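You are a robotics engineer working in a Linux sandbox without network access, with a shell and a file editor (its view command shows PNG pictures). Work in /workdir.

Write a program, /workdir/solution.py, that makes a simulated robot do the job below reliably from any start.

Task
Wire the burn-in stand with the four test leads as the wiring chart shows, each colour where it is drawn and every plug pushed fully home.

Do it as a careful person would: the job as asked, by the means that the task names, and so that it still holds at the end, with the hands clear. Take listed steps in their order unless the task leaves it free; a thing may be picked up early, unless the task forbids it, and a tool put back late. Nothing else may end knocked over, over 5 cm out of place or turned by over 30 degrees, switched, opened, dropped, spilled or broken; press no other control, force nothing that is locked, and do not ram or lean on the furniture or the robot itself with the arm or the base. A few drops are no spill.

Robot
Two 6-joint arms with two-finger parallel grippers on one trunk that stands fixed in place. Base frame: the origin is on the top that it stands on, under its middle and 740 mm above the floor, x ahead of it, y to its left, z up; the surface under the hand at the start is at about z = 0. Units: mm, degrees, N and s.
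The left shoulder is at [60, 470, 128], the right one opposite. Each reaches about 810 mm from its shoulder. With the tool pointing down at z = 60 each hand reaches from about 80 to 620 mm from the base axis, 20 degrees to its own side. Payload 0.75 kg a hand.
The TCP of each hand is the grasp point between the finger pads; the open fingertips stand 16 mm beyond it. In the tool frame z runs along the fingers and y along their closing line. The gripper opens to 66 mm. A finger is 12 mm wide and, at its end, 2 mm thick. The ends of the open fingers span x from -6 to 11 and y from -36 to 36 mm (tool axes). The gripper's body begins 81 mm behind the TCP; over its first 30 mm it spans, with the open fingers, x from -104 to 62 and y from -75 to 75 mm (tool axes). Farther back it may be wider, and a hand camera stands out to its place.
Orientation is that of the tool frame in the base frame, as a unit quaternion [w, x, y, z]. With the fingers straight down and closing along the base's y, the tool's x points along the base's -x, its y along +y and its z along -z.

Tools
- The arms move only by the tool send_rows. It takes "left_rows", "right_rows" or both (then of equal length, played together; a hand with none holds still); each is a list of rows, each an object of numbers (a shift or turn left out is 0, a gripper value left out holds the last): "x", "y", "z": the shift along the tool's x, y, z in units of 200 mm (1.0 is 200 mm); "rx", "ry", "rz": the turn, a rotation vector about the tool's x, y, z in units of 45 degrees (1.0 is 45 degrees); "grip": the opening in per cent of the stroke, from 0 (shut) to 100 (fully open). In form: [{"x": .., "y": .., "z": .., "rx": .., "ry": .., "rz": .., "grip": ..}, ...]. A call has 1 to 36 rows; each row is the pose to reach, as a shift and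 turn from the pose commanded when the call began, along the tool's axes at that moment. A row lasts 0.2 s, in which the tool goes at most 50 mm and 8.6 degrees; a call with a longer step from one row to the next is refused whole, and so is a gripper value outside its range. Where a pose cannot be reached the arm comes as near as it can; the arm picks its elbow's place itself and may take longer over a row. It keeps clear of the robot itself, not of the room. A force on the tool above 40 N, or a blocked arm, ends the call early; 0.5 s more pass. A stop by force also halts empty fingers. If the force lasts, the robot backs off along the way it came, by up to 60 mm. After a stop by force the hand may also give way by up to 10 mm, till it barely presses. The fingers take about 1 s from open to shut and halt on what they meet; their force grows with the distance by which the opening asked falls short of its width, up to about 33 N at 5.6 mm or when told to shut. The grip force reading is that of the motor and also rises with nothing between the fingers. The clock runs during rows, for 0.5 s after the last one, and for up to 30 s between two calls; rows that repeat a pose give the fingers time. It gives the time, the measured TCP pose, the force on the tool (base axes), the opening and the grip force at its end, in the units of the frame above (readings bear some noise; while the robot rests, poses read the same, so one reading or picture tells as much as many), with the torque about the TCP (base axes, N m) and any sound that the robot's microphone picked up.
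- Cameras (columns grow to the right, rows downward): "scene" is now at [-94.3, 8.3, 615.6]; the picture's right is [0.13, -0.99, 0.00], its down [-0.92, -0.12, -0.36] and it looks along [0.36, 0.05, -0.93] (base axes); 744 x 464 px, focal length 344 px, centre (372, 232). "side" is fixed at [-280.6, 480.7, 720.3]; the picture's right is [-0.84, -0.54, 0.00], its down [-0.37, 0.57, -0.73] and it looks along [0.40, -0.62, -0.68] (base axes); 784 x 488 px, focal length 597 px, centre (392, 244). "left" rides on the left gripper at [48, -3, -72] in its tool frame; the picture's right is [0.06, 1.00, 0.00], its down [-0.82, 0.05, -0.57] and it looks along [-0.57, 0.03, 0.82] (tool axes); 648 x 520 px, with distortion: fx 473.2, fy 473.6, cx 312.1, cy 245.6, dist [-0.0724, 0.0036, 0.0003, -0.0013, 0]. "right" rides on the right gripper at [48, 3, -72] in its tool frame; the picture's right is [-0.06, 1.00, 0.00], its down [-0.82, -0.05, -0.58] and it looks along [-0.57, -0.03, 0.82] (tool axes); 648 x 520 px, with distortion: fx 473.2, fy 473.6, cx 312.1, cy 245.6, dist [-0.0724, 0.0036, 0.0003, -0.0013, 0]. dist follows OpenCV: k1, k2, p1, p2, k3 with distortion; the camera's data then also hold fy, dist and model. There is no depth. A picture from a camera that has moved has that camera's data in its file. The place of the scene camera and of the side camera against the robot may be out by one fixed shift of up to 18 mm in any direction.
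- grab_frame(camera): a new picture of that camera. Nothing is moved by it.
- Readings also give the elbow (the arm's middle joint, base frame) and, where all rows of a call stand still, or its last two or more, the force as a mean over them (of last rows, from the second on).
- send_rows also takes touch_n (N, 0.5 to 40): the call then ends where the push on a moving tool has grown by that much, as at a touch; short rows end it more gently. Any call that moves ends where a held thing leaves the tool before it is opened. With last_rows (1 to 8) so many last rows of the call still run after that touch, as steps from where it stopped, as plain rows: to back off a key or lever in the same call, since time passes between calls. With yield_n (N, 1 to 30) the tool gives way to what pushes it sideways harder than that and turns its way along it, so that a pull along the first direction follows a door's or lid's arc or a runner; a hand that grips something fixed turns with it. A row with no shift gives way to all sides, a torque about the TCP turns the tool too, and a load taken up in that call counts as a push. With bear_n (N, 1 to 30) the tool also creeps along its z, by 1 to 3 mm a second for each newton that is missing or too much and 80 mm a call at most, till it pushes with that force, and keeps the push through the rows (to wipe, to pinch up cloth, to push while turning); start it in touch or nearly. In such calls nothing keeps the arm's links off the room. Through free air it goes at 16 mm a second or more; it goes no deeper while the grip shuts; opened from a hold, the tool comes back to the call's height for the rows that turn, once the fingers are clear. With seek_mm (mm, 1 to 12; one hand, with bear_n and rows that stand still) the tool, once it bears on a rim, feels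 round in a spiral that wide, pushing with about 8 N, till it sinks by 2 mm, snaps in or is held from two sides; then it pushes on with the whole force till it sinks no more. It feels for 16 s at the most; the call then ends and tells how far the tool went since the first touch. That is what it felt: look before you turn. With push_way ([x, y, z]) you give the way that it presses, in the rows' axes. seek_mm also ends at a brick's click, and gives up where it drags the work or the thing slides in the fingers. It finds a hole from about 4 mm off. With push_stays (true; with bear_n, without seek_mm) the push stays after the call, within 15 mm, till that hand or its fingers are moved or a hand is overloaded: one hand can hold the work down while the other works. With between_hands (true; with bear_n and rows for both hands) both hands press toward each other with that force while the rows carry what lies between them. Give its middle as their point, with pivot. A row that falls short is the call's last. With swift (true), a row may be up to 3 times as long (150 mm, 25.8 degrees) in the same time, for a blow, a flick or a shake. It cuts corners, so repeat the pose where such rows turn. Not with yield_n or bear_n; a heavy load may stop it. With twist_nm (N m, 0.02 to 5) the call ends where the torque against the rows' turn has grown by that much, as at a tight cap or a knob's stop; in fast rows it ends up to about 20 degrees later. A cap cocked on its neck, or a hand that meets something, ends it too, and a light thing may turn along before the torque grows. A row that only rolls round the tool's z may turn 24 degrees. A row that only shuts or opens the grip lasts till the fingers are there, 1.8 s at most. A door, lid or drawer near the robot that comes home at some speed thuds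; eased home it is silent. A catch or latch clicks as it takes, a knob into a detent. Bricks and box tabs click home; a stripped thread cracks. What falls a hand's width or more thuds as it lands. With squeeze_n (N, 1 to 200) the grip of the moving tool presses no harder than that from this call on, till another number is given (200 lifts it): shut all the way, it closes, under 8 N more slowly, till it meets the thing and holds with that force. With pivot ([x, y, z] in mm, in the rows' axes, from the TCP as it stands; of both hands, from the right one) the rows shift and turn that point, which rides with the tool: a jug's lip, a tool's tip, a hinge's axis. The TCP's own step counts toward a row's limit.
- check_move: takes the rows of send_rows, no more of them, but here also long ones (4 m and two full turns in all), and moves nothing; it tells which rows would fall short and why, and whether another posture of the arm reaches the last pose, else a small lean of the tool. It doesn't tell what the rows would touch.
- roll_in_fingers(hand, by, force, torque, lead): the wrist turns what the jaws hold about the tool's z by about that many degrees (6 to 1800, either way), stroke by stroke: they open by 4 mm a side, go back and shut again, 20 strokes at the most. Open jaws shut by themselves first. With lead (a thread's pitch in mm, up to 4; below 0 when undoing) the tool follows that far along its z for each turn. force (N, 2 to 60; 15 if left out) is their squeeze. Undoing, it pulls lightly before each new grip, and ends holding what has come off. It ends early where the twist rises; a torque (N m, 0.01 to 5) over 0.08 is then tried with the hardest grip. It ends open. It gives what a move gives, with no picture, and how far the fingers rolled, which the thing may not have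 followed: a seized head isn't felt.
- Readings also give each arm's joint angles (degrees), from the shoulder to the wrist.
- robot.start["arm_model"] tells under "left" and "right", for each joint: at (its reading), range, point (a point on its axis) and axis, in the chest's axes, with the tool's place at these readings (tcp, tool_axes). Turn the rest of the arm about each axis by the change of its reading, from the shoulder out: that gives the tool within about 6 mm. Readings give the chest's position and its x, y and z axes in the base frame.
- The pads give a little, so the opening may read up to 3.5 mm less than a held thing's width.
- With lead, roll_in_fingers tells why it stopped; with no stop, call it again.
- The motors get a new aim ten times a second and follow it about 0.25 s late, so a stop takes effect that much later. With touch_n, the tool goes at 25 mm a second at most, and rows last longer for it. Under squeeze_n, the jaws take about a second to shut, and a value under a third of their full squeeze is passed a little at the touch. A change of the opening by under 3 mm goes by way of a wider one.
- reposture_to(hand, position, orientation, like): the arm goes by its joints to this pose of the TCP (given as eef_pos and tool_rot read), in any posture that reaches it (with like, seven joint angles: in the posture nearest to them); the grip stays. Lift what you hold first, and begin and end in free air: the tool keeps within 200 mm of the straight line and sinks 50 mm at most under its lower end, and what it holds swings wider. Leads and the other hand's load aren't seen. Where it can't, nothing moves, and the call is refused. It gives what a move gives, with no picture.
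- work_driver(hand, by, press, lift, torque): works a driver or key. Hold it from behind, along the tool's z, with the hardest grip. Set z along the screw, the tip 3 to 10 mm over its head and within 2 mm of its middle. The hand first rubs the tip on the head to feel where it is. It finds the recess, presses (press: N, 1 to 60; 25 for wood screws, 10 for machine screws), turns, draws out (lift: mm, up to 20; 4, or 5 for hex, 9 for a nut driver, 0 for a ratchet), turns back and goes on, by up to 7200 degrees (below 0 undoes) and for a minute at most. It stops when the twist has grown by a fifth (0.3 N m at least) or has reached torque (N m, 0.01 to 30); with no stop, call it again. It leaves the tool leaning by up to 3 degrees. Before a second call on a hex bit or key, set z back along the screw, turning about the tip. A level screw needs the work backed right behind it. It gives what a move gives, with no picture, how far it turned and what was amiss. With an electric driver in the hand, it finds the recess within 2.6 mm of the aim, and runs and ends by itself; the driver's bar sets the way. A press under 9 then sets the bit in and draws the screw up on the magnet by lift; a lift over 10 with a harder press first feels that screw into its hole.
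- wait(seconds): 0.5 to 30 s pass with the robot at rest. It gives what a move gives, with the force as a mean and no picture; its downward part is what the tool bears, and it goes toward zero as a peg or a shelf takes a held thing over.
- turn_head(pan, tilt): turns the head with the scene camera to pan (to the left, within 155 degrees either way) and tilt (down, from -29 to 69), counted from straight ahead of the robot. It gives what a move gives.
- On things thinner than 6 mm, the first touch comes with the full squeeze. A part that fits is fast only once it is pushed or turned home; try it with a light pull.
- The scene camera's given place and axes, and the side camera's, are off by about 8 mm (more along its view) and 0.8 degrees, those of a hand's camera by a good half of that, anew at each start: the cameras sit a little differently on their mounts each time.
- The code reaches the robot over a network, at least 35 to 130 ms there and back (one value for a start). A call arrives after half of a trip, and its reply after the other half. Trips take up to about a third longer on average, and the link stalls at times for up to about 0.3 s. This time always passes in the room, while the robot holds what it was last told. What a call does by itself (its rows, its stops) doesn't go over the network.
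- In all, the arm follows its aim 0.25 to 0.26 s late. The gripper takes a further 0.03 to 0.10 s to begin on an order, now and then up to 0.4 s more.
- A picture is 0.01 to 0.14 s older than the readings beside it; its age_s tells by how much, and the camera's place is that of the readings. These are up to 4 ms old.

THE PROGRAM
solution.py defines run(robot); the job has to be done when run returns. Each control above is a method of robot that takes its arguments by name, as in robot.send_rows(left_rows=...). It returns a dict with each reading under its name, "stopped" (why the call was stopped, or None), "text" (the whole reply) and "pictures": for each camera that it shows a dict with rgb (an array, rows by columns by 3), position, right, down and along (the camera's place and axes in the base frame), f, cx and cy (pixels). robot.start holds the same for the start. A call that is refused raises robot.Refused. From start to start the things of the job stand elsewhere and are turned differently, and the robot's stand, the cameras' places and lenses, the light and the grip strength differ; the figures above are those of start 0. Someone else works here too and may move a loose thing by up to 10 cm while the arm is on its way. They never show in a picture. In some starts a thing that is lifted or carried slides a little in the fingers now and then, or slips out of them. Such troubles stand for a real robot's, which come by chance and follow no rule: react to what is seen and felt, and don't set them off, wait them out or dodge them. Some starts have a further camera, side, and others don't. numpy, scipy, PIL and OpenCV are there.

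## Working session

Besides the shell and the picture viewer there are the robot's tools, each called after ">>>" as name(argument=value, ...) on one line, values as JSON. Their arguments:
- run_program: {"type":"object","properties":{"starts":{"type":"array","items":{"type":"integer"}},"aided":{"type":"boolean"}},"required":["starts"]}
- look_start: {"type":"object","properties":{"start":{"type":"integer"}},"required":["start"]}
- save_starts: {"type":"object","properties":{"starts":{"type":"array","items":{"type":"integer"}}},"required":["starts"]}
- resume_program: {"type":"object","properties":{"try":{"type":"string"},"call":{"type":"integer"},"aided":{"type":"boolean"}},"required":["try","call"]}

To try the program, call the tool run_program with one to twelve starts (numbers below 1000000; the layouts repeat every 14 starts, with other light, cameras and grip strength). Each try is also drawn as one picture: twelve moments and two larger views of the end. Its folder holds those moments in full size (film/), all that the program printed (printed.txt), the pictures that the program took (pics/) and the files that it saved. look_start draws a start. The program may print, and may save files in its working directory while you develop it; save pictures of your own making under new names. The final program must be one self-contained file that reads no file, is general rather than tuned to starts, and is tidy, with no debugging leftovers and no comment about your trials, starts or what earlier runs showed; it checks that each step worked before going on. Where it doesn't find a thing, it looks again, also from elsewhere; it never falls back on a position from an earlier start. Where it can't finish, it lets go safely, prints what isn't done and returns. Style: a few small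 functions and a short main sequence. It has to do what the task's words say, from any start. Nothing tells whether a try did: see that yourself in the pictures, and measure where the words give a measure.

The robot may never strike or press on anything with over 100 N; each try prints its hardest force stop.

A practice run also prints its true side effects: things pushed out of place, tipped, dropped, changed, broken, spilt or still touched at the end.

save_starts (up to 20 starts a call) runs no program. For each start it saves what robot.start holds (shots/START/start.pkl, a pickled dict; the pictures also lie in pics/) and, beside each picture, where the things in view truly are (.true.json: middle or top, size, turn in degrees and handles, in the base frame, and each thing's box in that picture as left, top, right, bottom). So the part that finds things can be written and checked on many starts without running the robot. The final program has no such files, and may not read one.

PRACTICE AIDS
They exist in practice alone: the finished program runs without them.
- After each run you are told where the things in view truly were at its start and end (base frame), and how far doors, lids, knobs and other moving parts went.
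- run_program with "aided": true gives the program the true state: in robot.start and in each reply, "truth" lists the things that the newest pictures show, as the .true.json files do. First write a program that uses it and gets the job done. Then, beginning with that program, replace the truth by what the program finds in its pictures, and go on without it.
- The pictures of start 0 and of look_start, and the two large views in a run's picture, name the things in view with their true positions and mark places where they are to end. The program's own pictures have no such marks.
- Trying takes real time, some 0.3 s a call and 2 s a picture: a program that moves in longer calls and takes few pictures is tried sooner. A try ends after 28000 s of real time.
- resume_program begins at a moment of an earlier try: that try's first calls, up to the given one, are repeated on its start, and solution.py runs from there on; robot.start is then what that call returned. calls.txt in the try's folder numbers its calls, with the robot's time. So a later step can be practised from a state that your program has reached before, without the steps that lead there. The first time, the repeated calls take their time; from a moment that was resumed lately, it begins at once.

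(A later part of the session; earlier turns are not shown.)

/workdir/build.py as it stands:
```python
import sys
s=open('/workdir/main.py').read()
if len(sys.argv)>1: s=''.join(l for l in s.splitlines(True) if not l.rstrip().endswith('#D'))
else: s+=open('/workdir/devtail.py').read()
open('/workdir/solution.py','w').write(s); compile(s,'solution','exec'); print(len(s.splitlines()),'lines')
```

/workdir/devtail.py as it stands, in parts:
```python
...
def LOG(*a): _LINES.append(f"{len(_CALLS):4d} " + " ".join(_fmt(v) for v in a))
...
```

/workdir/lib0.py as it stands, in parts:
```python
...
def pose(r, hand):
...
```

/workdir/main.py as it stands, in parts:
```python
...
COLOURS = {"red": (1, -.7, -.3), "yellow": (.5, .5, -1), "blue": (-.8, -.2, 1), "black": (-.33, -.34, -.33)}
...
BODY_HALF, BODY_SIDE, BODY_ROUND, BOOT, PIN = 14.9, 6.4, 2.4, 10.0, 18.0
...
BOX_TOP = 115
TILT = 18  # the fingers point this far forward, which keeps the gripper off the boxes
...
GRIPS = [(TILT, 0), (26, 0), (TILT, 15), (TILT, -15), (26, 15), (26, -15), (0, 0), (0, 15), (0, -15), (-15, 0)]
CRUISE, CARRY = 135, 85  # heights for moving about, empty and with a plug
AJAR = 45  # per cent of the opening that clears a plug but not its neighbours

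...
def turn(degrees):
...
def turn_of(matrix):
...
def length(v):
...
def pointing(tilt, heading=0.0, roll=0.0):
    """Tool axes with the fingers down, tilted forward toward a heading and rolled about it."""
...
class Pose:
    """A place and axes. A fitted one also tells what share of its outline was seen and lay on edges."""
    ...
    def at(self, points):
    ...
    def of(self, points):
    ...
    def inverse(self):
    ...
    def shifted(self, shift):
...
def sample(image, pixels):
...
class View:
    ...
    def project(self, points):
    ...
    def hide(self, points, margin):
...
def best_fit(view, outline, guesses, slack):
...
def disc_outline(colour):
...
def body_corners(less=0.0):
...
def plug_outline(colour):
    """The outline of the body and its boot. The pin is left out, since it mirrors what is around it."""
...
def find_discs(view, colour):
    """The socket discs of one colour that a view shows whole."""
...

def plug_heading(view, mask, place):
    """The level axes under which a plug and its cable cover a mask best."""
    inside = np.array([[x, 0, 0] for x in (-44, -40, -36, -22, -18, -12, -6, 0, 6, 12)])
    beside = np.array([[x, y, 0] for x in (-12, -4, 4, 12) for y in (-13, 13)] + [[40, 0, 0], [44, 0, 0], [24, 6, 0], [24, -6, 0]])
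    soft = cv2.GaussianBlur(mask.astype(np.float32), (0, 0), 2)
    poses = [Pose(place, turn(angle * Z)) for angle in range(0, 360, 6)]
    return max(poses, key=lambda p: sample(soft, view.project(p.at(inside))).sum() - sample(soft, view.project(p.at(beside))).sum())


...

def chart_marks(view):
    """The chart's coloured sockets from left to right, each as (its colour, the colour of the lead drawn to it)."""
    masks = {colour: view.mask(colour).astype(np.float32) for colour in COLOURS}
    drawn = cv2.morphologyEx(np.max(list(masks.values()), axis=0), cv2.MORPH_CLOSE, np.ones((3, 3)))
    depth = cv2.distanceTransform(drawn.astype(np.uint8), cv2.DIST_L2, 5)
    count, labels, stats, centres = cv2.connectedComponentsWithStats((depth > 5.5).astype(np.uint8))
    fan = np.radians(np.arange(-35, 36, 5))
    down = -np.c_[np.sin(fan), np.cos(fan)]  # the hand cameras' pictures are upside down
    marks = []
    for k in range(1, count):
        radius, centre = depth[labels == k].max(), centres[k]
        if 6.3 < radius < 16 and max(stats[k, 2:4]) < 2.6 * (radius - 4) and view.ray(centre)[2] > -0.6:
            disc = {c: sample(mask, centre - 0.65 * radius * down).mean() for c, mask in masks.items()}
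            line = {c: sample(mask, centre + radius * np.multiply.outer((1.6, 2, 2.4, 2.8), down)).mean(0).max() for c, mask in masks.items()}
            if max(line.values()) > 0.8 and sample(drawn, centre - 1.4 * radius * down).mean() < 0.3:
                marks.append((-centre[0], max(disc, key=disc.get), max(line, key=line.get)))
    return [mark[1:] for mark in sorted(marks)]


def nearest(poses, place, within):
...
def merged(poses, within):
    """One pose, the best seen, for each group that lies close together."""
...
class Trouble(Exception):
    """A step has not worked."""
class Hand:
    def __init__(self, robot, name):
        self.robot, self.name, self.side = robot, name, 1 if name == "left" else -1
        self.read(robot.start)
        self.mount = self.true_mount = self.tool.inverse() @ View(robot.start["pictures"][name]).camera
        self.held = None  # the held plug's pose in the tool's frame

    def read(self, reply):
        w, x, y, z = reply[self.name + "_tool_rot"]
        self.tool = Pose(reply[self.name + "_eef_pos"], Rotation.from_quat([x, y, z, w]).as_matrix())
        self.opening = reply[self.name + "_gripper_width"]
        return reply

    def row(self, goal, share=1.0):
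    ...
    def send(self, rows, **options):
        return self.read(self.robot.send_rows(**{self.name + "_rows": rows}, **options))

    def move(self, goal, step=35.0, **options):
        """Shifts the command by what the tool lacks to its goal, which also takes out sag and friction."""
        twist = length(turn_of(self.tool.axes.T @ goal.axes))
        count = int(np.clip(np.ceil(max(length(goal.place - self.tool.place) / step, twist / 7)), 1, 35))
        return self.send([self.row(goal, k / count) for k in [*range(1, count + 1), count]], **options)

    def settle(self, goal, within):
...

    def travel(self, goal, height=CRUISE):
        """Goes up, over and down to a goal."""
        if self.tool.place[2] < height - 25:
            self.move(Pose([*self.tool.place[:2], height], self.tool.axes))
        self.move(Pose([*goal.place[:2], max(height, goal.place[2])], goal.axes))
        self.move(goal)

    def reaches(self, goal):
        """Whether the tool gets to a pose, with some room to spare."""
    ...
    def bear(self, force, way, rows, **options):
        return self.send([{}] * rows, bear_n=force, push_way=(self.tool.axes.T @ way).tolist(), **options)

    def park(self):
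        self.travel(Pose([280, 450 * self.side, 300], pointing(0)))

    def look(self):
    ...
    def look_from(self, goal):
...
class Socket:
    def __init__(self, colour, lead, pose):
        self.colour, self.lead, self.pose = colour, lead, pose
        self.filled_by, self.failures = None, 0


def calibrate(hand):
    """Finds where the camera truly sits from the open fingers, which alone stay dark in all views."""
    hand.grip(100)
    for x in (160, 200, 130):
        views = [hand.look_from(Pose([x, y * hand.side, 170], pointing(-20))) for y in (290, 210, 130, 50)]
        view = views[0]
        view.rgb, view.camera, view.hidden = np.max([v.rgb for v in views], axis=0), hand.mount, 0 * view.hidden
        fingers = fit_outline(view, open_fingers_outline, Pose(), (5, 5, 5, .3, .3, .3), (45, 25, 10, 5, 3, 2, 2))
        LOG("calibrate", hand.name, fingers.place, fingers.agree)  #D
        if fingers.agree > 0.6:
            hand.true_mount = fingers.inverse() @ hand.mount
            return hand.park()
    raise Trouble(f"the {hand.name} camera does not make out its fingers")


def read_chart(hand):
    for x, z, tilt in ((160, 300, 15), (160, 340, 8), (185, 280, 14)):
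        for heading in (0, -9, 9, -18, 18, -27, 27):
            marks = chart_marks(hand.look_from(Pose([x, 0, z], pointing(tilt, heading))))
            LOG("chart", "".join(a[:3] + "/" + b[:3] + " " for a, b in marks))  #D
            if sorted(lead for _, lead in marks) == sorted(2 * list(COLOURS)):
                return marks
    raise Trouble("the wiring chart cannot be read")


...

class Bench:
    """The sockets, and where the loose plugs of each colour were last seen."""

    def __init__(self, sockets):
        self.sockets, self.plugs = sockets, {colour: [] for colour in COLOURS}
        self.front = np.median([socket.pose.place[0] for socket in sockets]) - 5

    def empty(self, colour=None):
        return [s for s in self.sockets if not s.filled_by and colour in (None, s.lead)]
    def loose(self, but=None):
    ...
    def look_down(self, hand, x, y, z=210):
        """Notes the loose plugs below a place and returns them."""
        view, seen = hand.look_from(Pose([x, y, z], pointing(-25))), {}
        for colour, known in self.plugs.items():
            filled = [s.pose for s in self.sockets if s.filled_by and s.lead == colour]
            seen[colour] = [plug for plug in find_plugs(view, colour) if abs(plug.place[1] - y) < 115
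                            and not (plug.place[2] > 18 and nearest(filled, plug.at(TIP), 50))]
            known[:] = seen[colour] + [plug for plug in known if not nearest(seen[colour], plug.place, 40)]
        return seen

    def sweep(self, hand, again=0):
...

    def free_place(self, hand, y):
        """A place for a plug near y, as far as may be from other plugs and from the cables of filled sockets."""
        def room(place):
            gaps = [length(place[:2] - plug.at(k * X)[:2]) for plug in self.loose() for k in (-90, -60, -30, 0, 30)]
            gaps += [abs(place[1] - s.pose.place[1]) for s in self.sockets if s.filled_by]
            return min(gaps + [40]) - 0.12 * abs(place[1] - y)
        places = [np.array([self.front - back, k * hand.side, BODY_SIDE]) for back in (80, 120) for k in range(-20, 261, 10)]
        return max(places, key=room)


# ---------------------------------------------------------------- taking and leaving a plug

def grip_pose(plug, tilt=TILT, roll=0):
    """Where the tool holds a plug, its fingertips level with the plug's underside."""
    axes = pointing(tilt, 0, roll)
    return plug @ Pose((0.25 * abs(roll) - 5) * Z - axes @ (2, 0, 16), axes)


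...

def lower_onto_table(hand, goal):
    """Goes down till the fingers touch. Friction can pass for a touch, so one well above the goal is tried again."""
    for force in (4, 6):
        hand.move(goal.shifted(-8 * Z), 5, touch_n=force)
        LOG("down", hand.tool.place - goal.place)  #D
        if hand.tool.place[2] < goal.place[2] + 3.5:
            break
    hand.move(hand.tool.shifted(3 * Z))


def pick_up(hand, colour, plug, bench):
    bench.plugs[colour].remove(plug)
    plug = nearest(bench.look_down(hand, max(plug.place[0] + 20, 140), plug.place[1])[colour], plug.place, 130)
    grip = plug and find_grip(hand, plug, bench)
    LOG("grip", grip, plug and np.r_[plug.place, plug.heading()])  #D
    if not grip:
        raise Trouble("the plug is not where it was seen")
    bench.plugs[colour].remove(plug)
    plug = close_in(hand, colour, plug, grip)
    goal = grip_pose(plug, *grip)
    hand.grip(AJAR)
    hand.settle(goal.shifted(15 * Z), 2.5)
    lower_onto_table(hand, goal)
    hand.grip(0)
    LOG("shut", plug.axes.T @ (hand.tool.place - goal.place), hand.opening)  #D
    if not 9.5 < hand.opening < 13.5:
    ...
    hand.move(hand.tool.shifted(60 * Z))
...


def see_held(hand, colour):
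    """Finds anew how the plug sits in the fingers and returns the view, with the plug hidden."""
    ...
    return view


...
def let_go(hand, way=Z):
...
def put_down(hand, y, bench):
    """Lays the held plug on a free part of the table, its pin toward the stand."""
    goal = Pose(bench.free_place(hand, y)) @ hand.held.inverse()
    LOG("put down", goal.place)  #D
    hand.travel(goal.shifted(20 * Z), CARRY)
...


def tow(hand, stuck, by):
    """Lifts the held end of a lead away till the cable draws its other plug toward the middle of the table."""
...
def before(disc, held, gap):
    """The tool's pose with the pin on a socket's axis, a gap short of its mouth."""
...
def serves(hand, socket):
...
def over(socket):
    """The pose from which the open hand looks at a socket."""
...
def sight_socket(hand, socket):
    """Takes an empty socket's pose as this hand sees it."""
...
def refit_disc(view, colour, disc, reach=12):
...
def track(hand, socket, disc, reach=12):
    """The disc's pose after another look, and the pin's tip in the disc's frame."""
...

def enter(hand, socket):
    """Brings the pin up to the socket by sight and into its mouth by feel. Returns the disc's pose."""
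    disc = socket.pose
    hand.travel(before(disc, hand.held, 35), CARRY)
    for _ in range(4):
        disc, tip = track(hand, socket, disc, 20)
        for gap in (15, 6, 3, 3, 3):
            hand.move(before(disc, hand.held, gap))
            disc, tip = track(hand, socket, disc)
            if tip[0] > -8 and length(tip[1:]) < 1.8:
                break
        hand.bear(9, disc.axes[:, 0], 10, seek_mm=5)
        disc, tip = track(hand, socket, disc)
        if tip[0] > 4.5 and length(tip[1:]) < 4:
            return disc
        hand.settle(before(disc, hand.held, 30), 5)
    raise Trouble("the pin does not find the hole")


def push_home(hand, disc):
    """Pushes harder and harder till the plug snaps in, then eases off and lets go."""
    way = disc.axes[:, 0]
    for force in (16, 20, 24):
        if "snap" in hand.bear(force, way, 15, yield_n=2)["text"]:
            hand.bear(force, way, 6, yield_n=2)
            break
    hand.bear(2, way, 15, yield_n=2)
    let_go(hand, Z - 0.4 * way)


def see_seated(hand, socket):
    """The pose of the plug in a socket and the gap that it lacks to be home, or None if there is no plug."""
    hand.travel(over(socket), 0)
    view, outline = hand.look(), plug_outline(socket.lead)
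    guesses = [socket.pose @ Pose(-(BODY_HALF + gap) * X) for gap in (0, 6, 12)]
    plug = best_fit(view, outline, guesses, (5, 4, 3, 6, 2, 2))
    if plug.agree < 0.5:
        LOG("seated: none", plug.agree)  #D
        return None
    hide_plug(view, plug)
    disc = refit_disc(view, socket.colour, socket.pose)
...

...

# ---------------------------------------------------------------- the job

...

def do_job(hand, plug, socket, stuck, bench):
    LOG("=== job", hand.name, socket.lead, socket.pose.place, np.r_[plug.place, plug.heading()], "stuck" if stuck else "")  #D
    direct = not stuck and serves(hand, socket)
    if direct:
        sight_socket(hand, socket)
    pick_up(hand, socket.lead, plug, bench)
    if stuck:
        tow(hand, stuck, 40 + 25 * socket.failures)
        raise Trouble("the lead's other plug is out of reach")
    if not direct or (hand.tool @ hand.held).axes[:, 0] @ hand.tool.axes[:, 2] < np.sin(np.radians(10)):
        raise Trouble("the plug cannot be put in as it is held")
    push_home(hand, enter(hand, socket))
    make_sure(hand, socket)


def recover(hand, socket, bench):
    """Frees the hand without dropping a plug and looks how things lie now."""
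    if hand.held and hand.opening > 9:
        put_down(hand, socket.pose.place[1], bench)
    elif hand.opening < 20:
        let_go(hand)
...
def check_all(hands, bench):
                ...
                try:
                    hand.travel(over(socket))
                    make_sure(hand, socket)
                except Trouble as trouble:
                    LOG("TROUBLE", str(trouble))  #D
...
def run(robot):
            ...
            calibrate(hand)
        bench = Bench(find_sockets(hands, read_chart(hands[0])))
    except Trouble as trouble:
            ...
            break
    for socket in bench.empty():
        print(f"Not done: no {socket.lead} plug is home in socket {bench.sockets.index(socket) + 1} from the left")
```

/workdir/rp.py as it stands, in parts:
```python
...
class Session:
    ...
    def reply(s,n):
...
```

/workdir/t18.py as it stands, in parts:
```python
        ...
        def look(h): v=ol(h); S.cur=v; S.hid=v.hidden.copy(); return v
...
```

View /workdir/v/a.png

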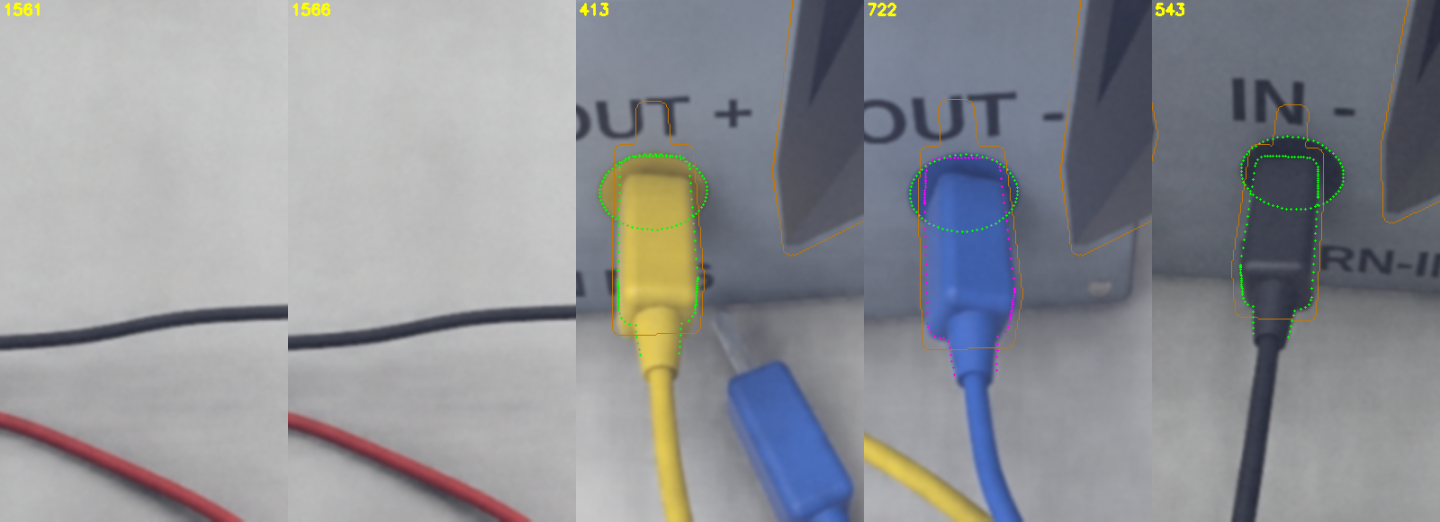

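```bash
cd /workdir && awk '$1>=305 && $1<=317' runs/016_start5/log.txt | cut -c1-130; python3 - <<'EOF'
s=open('main.py').read()
def rep(a,b,new):
    global s
    i=s.index(a); j=s.index(b,i); s=s[:i]+new+s[j:]
s=s.replace("AJAR = 45  #","AJAR = 40  #")
s=s.replace("""CRUISE, CARRY =""","""SLIDES = (0, -6, 5, -42, -60)  # where along a plug the fingers may take it; the last two are on its cable
CRUISE, CARRY =""")
rep("def plug_heading","def chart_marks",'''def plug_guesses(view, mask, place, headings):
    """The level pose in which a plug and its cable cover a mask best, and the best one that faces the other way."""
    inside = np.array([[x, 0, 0] for x in (-44, -40, -36, -22, -18, -12, -6, 0, 6, 12)])
    beside = np.array([[x, y, 0] for x in (-12, -4, 4, 12) for y in (-13, 13)] + [[40, 0, 0], [44, 0, 0], [24, 6, 0], [24, -6, 0]])
    soft = cv2.GaussianBlur(mask.astype(np.float32), (0, 0), 2)
    poses = sorted((Pose(place, turn(angle * Z)) for angle in headings),
                   key=lambda p: sample(soft, view.project(p.at(beside))).sum() - sample(soft, view.project(p.at(inside))).sum())
    return poses[:1] + [pose for pose in poses if pose.axes[:, 0] @ poses[0].axes[:, 0] < 0.7][:1]


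def find_plugs(view, colour, headings=range(0, 360, 6)):
    """The plugs of one colour that lie on the table."""
    mask = cv2.morphologyEx(view.mask(colour), cv2.MORPH_CLOSE, np.ones((5, 5), np.uint8))
    rows, columns = np.indices(mask.shape)
    sink = -np.stack([columns, rows, np.ones_like(rows)], -1) @ (view.camera.axes @ np.linalg.inv(view.lens))[2]
    height = view.camera.place[2] - BODY_SIDE
    scale = height / np.maximum(sink, 1e-3) / view.lens[0, 0]
    thick = (cv2.distanceTransform(mask, cv2.DIST_L2, 5) * scale > 4.8) & (sink > 0.3)
    _, _, stats, centres = cv2.connectedComponentsWithStats(thick.astype(np.uint8))
    found = []
    for area, centre in zip(stats[1:, cv2.CC_STAT_AREA], centres[1:]):
        if 12 < area * sample(scale, centre[None])[0] ** 2 < 600:
            ray = view.ray(centre)
            guesses = plug_guesses(view, mask, view.camera.place - ray * height / ray[2], headings)
            plug = best_fit(view, plug_outline(colour), guesses, (12, 12, 12, 4, 4, 30))
            if plug.agree * plug.seen > 0.6 and plug.place[0] < 300:
                found.append(plug)
    return found


def clutter(view, colour, plug, slide):
    """What share of the ground on which the fingers would come down is covered by cables or plugs."""
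    others = [view.mask(c) for c in COLOURS if c != colour or slide > -BODY_HALF]
    ground = [(slide + x, side * y, -3) for x in range(-8, 9, 2) for y in (10, 12, 14, 16) for side in (1, -1)]
    ground += [(slide + x, y, -3) for x in range(-8, 9, 2) for y in range(-8, 9, 2) if slide < -BODY_HALF]
    return sample(np.max(others, axis=0), view.project(plug.at(ground))).mean()


''')
s=s.replace("""        self.held = None  # the held plug's pose in the tool's frame
""","""        self.held = None  # the held plug's pose in the tool's frame
        self.heard = ""
""")
s=s.replace("""        return self.read(self.robot.send_rows(**{self.name + "_rows": rows}, **options))
""","""        reply = self.robot.send_rows(**{self.name + "_rows": rows}, **options)
        self.read(reply)
        self.heard += "".join(line for line in reply["text"].splitlines() if line.startswith("heard"))
""")
s=s.replace("""        self.opening = reply[self.name + "_gripper_width"]
        return reply
""","""        self.opening = reply[self.name + "_gripper_width"]
""")
s=s.replace("return self.send([self.row(goal, k / count)","self.send([self.row(goal, k / count)").replace("return self.send([{}] * rows","self.send([{}] * rows")
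s=s.replace("""    def travel(self, goal, height=CRUISE):""","""    def run_up(self, goal, back):
        \"\"\"Comes to a goal from farther back, so that friction holds every joint on the same side as it goes on.\"\"\"
        self.send([self.row(goal.shifted(share * back)) for share in (1, 1, 0.5, 0.2, 0, 0)])

    def travel(self, goal, height=CRUISE):""")
s=s.replace("""        self.travel(Pose([280, 450 * self.side, 300], pointing(0)))
""","""        \"\"\"Goes out of the other hand's way, by the joints if the wrist has wound up.\"\"\"
        goal = Pose([280, 450 * self.side, 300], pointing(0))
        self.travel(goal)
        if length(turn_of(self.tool.axes @ goal.axes.T)) > 20:
            self.read(self.robot.reposture_to(hand=self.name, position=goal.place.tolist(), orientation=[0, 0, 1, 0],
                                              like=[0, 0, 0, 80, 0, 100, 0]))
""")
s=s.replace("""        self.filled_by, self.failures = None, 0
""","""        self.filled_by, self.home, self.failures = None, False, 0
""")
rep("def read_chart","class Bench",'''def read_chart(hand, x, z, tilt):
    for heading in (0, -9, 9, -18, 18, -27, 27):
        marks = chart_marks(hand.look_from(Pose([x, 0, z], pointing(tilt, heading))))
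        LOG("chart", "".join(a[:3] + "/" + b[:3] + " " for a, b in marks))  #D
        if sorted(lead for _, lead in marks) == sorted(2 * list(COLOURS)):
            return marks
    return []


def see_row(hands, x, z):
    """The stand's coloured sockets from left to right, each as (its colour, its pose)."""
    discs = []
    for hand in hands:
        for y in (0, 120, 240):
            view = hand.look_from(Pose([x, y * hand.side, z], pointing(22)))
            discs += [(c, disc) for c in COLOURS for disc in find_discs(view, c) if 12 < disc.place[2] < 65]
        hand.park()
    front = np.median([disc.place[0] for _, disc in discs]) if discs else 0
    row = [(c, disc) for c in COLOURS for disc in merged([d for k, d in discs if k == c and abs(d.place[0] - front) < 35], 40)]
    LOG("row", [d.place for c, d in sorted(row, key=lambda item: -item[1].place[1])])  #D
    return sorted(row, key=lambda item: -item[1].place[1])


def find_sockets(hands):
    """The sockets to be wired, once the chart's row of colours and the stand's agree."""
    for chart_pose, row_pose in (((160, 300, 15), (200, 190)), ((160, 340, 8), (180, 220)), ((185, 280, 14), (215, 165))):
        for order in (hands, hands[::-1]):
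            marks, row = read_chart(order[0], *chart_pose), see_row(order, *row_pose)
            if marks and [colour for colour, _ in row] == [colour for colour, _ in marks]:
                return [Socket(colour, lead, disc) for (colour, lead), (_, disc) in zip(marks, row)]
    raise Trouble("the chart and the stand's sockets cannot be made out")


''')
s=s.replace("bench = Bench(find_sockets(hands, read_chart(hands[0])))","bench = Bench(find_sockets(hands))")
s=s.replace('''        """Notes the loose plugs below a place and returns them."""''','''        """Notes the loose plugs below a place. Returns the view and those plugs."""''').replace("        return seen\n","        return view, seen\n")
rep("    def free_place","# ---------------------------------------------------------------- taking",'''    def free_places(self, hand, y):
        """Places for a plug, the best first: near y, and far from other plugs and the cables of filled sockets."""
        def room(place):
            gaps = [length(place[:2] - plug.at(k * X)[:2]) for plug in self.loose() for k in (-90, -60, -30, 0, 30)]
            gaps += [abs(place[1] - s.pose.place[1]) for s in self.sockets if s.filled_by]
            return min(gaps + [40]) - 0.12 * abs(place[1] - y)
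        places = [np.array([self.front - back, k * hand.side, BODY_SIDE]) for back in (80, 120) for k in range(-20, 261, 10)]
        return sorted(places, key=room, reverse=True)

    def clears(self, tool):
        """Whether a hand that is ajar keeps off the boxes and the plugs in them."""
        body = [(x, y, -81) for x in np.linspace(-104, 62, 12) for y in (-75, 0, 75)] + [(75, -25, -55), (75, 25, -55)]
        fingers = [(x, y * side, 16 - up) for up in (0, 10, 20, 30, 55) for x in (-6 - 0.3 * up, 2, 11 + 0.15 * up)
                   for y in (13, 15 + 0.4 * up) for side in (1, -1)]
        x, y, z = tool.at(body + fingers).T
        plugs = [(x > self.front - 60) & (abs(y - s.pose.place[1]) < 10) & (z < 48) for s in self.sockets if s.filled_by]
        return not np.any(plugs + [(x > self.front) & (z < BOX_TOP)])


''')
rep("def grip_pose","def lower_onto_table",'''def grip_pose(plug, slide=0, tilt=TILT, roll=0):
    """Where the tool holds a plug, its fingertips level with the plug's underside."""
    axes = pointing(tilt, 0, roll)
    return plug @ Pose(slide * X + (0.22 * abs(roll) - 5) * Z - axes @ (2, 0, 16), axes)


def find_grip(hand, plug, bench, slides=(0, -42, -60)):
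    """The first slide, tilt and roll with which this hand gets at a plug."""
    level = Pose([*plug.place[:2], BODY_SIDE], turn(plug.heading() * Z))
    for slide in slides if plug.place[1] * hand.side > -150 else ():
        for tilt, roll in GRIPS if slide > -BODY_HALF else [grip for grip in GRIPS if not grip[1]]:
            tool = grip_pose(level, slide, tilt, roll)
            if bench.clears(tool) and hand.reaches(tool):
                return slide, tilt, roll


def choose_grip(hand, colour, plug, bench, failures):
    """Looks at a plug from above. Returns its pose and a grip, if possible one with no cable under the fingers."""
    bench.plugs[colour].remove(plug)
    view, seen = bench.look_down(hand, max(plug.place[0] + 20, 140), plug.place[1])
    plug = nearest(seen[colour], plug.place, 130)
    if not plug:
        raise Trouble("the plug is not where it was seen")
    costs = {slide: clutter(view, colour, plug, slide) + 0.015 * (k - failures % 3 * 1.5) % 0.075 for k, slide in enumerate(SLIDES)}
    grip = find_grip(hand, plug, bench, sorted(SLIDES, key=costs.get))
    LOG("grip", grip, np.r_[plug.place, plug.heading()], [clutter(view, colour, plug, slide) for slide in SLIDES])  #D
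    if not grip:
        raise Trouble("the hand cannot get at the plug")
    bench.plugs[colour].remove(plug)
    return plug, grip


def close_in(hand, colour, plug, grip):
    """Comes down to just above a plug and returns its pose as seen from there."""
    for back, up in ((35, 60), (8, 25)):
        goal = grip_pose(plug, *grip).shifted(up * Z - max(back + grip[0], 0) * plug.axes[:, 0])
        hand.travel(goal) if up > 50 else hand.settle(goal, 4)
        plug = nearest(find_plugs(hand.look(), colour, plug.heading() + np.arange(-20, 21, 5)), plug.place, 35)
        if not plug:
            raise Trouble("the plug is no longer where it was")
        LOG("plug", up, plug.place, turn_of(plug.axes), plug.agree, plug.seen)  #D
    return plug


''')
rep("def pick_up","def see_held",'''def pick_up(hand, colour, plug, grip):
    """Takes a plug, draws it back from under any cable that lies on its pin, and lifts it."""
    slide, tilt, _ = grip
    plug = close_in(hand, colour, plug, grip)
    goal = grip_pose(plug, *grip)
    hand.grip(AJAR)
    hand.settle(goal.shifted(15 * Z), 2.5)
    lower_onto_table(hand, goal)
    hand.grip(0)
    LOG("shut", plug.axes.T @ (hand.tool.place - goal.place), hand.opening)  #D
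    if not (9.5 < hand.opening < 13.5 if slide > -BODY_HALF else 1.5 < hand.opening < 7):
        raise Trouble("the fingers have not closed on this lead alone")
    hand.held = Pose(hand.tool.of(plug.place) * (1, 0, 1), pointing(tilt).T)
    hand.move(hand.tool.shifted(14 * Z - 30 * plug.axes[:, 0]))
    hand.move(hand.tool.shifted(50 * Z))


''')
s=s.replace('''    goal = Pose(bench.free_place(hand, y)) @ hand.held.inverse()
''','''    goals = [Pose(place) @ hand.held.inverse() for place in bench.free_places(hand, y)[:20]]
    goal = next((goal for goal in goals if bench.clears(goal) and hand.reaches(goal)), goals[0])
''')
rep("def enter","# ---------------------------------------------------------------- the job",'''def enter(hand, socket):
    """Brings the pin up to the socket by sight and into its mouth by feel. Returns the disc's pose."""
    disc = socket.pose
    hand.travel(before(disc, hand.held, 35), CARRY)
    for _ in range(3):
        disc, tip = track(hand, socket, disc, 20)
        for gap in (17, 5):
            hand.move(before(disc, hand.held, gap))
            disc, tip = track(hand, socket, disc)
        for _ in range(4):
            if tip[0] > -8 and length(tip[1:]) < 1.3:
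                break
            hand.run_up(before(disc, hand.held, 3.5), -25 * disc.axes[:, 0])
            disc, tip = track(hand, socket, disc)
        hand.heard = ""
        hand.bear(10, disc.axes[:, 0], 10, seek_mm=5)
        disc, tip = track(hand, socket, disc)
        if tip[0] > 4.5 and length(tip[1:]) < 4:
            return disc
        hand.settle(before(disc, hand.held, 35), 5)
    raise Trouble("the pin does not find the hole")


def push_home(hand, way):
    """Pushes harder and harder till the plug has snapped in, then eases off and lets go."""
    for force in (14, 18, 22):
        hand.bear(force, way, 14, yield_n=2)
        if "snap" in hand.heard:
            hand.bear(force + 2, way, 6, yield_n=2)
            break
    hand.bear(8, way, 5, yield_n=2)
    hand.bear(2, way, 10, yield_n=2)
    let_go(hand, Z - 0.4 * way)


def see_seated(hand, socket):
    """The pose of the plug in a socket and the gap that it lacks to be home, or None if there is no plug."""
    hand.travel(over(socket), 0)
    view = hand.look()
    fingers = view.hidden.copy()
    view.hide(socket.pose.at(body_corners() - BODY_HALF * X), 3)
    disc = refit_disc(view, socket.colour, socket.pose)
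    view.hidden = fingers
    view.hide(disc_outline(socket.colour)(view.camera.place, disc)[0], 3)
    guesses = [disc @ Pose(-(BODY_HALF + gap) * X) for gap in (0, 4, 8, 12)]
    plug = best_fit(view, plug_outline(socket.lead), guesses, (5, 1, .3, 6, 1, 2))
    LOG("seated", disc.of(plug.place) + BODY_HALF * X, plug.agree, disc.place - socket.pose.place, disc.agree, disc.seen)  #D
    return (plug, -disc.of(plug.place)[0] - BODY_HALF) if plug.agree > 0.5 else None


def make_sure(hand, socket):
    """Looks whether a socket's plug is home. One that is not is taken anew and pushed."""
    for pushes in range(4):
        seated = see_seated(hand, socket)
        socket.filled_by, socket.home = seated and hand, bool(seated) and seated[1] < 1.1
        if not seated or socket.home or pushes == 3:
            return
        goal = grip_pose(seated[0]).shifted(-1.5 * Z)
        hand.grip(AJAR)
        hand.move(goal.shifted(25 * Z))
        hand.settle(goal, 2)
        hand.grip(0)
        hand.heard = "snap" if seated[1] < 3 and not pushes else ""
        push_home(hand, socket.pose.axes[:, 0])


''')
rep("def do_job","def recover",'''def do_job(hand, plug, socket, stuck, bench):
    LOG("=== job", hand.name, socket.lead, socket.pose.place, np.r_[plug.place, plug.heading()], "stuck" if stuck else "")  #D
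    direct = not stuck and serves(hand, socket)
    if direct:
        sight_socket(hand, socket)
    plug, grip = choose_grip(hand, socket.lead, plug, bench, socket.failures)
    pick_up(hand, socket.lead, plug, grip)
    if stuck:
        tow(hand, stuck, 30 + 25 * socket.failures)
        raise Trouble("the lead's other plug is out of reach")
    if not direct or grip[0] < -BODY_HALF or grip[1] < TILT:
        raise Trouble("the plug cannot be put in as it is held")
    see_held(hand, socket.lead)
    push_home(hand, enter(hand, socket).axes[:, 0])
    make_sure(hand, socket)
    if not socket.filled_by:
        raise Trouble("the plug has not stayed in the socket")


''')
s=s.replace("if hand.held and hand.opening > 9:","if hand.held and hand.opening > 1.5:")
rep("                try:\n                    hand.travel(over","        hand.park()\n    return len","""                hand.travel(over(socket))
                make_sure(hand, socket)
""")
rep("    for socket in bench.empty():\n        print","zzzz","") if 0 else None
s=s.replace("""    for socket in bench.empty():
        print(f"Not done: no {socket.lead} plug is home in socket {bench.sockets.index(socket) + 1} from the left")""","""    for number, socket in enumerate(bench.sockets, 1):
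        if not socket.home:
            print(f"Not done: no {socket.lead} plug is home in coloured socket {number} from the left")""")
open('main.py','w').write(s)
EOF
python3 build.py; python3 t18.py | tr '|' '\n' | awk '{print $1,$2,$3,$5,$6,$9}' | tr '\n' '|'
```

```text
 305 === job right yellow [283.5 -344.1 26.4] [87.4 -237.2 -12.4 -68.0] 
 309 disc [286.0 -345.0 35.5] [0.0 0.8 0.8] 1.00 1.00
 314 grip (18 0) [92.3 -236.0 -24.6 -59.3]
 317 TROUBLE the plug is no longer where it was
894 lines
t5 283 blu -6.0 [-6.1 1.00|t5 298 blu 0.0 [0.0 0.97|t5 482 red -7.0 [-6.3 1.00|t5 494 red 0.0 [0.2 1.00|t5 543 bla 0.0 [0.3 0.79|t5 588 bla -2.0 [-1.1 1.00|t5 848 blu -8.0 [-7.4 1.00|t5 863 blu 0.0 [0.1 1.00|t5 1012 yel -9.0 [-7.7 0.91|t5 1025 yel 0.0 [0.2 1.00|t5 1556 bla -2.0 [-1.6 0.98|t5 1561 red 0.0 [-0.0 0.00|t5 1566 bla 0.0 [-0.0 0.00|t5 1573 yel 0.0 [-0.2 1.00|t5 1579 blu 0.0 [-0.2 0.98|t5 1585 blu 0.0 [0.1 0.96|t5 1705 bla -2.0 [-1.5 0.98|t5 1712 yel 0.0 [-0.3 0.96|t5 1718 blu 0.0 [-0.1 0.98|t5 1724 blu 0.0 [0.0 0.97|t6 171 bla -7.0 [-7.2 0.96|t6 183 bla 0.0 [0.6 0.96|t6 230 bla 0.0 [0.1 0.96|t6 280 red 0.0 [-0.2 0.83|t6 330 red -8.0 [-6.4 1.00|t6 342 red 0.0 [0.4 0.93|t6 400 yel -5.0 [-4.0 1.00|t6 413 yel 0.0 [0.4 0.75|t6 458 yel 0.0 [-0.4 1.00|t6 634 blu -7.0 [-7.2 0.91|t6 647 blu 0.0 [0.0 1.00|t6 709 blu -10.0 [-10.0 1.00|t6 722 blu 0.0 [-3.1 0.62|t6 731 red 0.0 [-0.0 1.00|t6 737 bla 0.0 [0.1 0.96|t6 743 red 0.0 [0.4 0.86|t6 749 bla 0.0 [0.2 0.87|t6 757 yel 0.0 [0.1 0.97|t6 763 blu 0.0 [0.5 0.67|t6 769 blu 0.0 [-0.2 1.00|t6 775 yel 0.0 [-0.3 1.00|     |
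```

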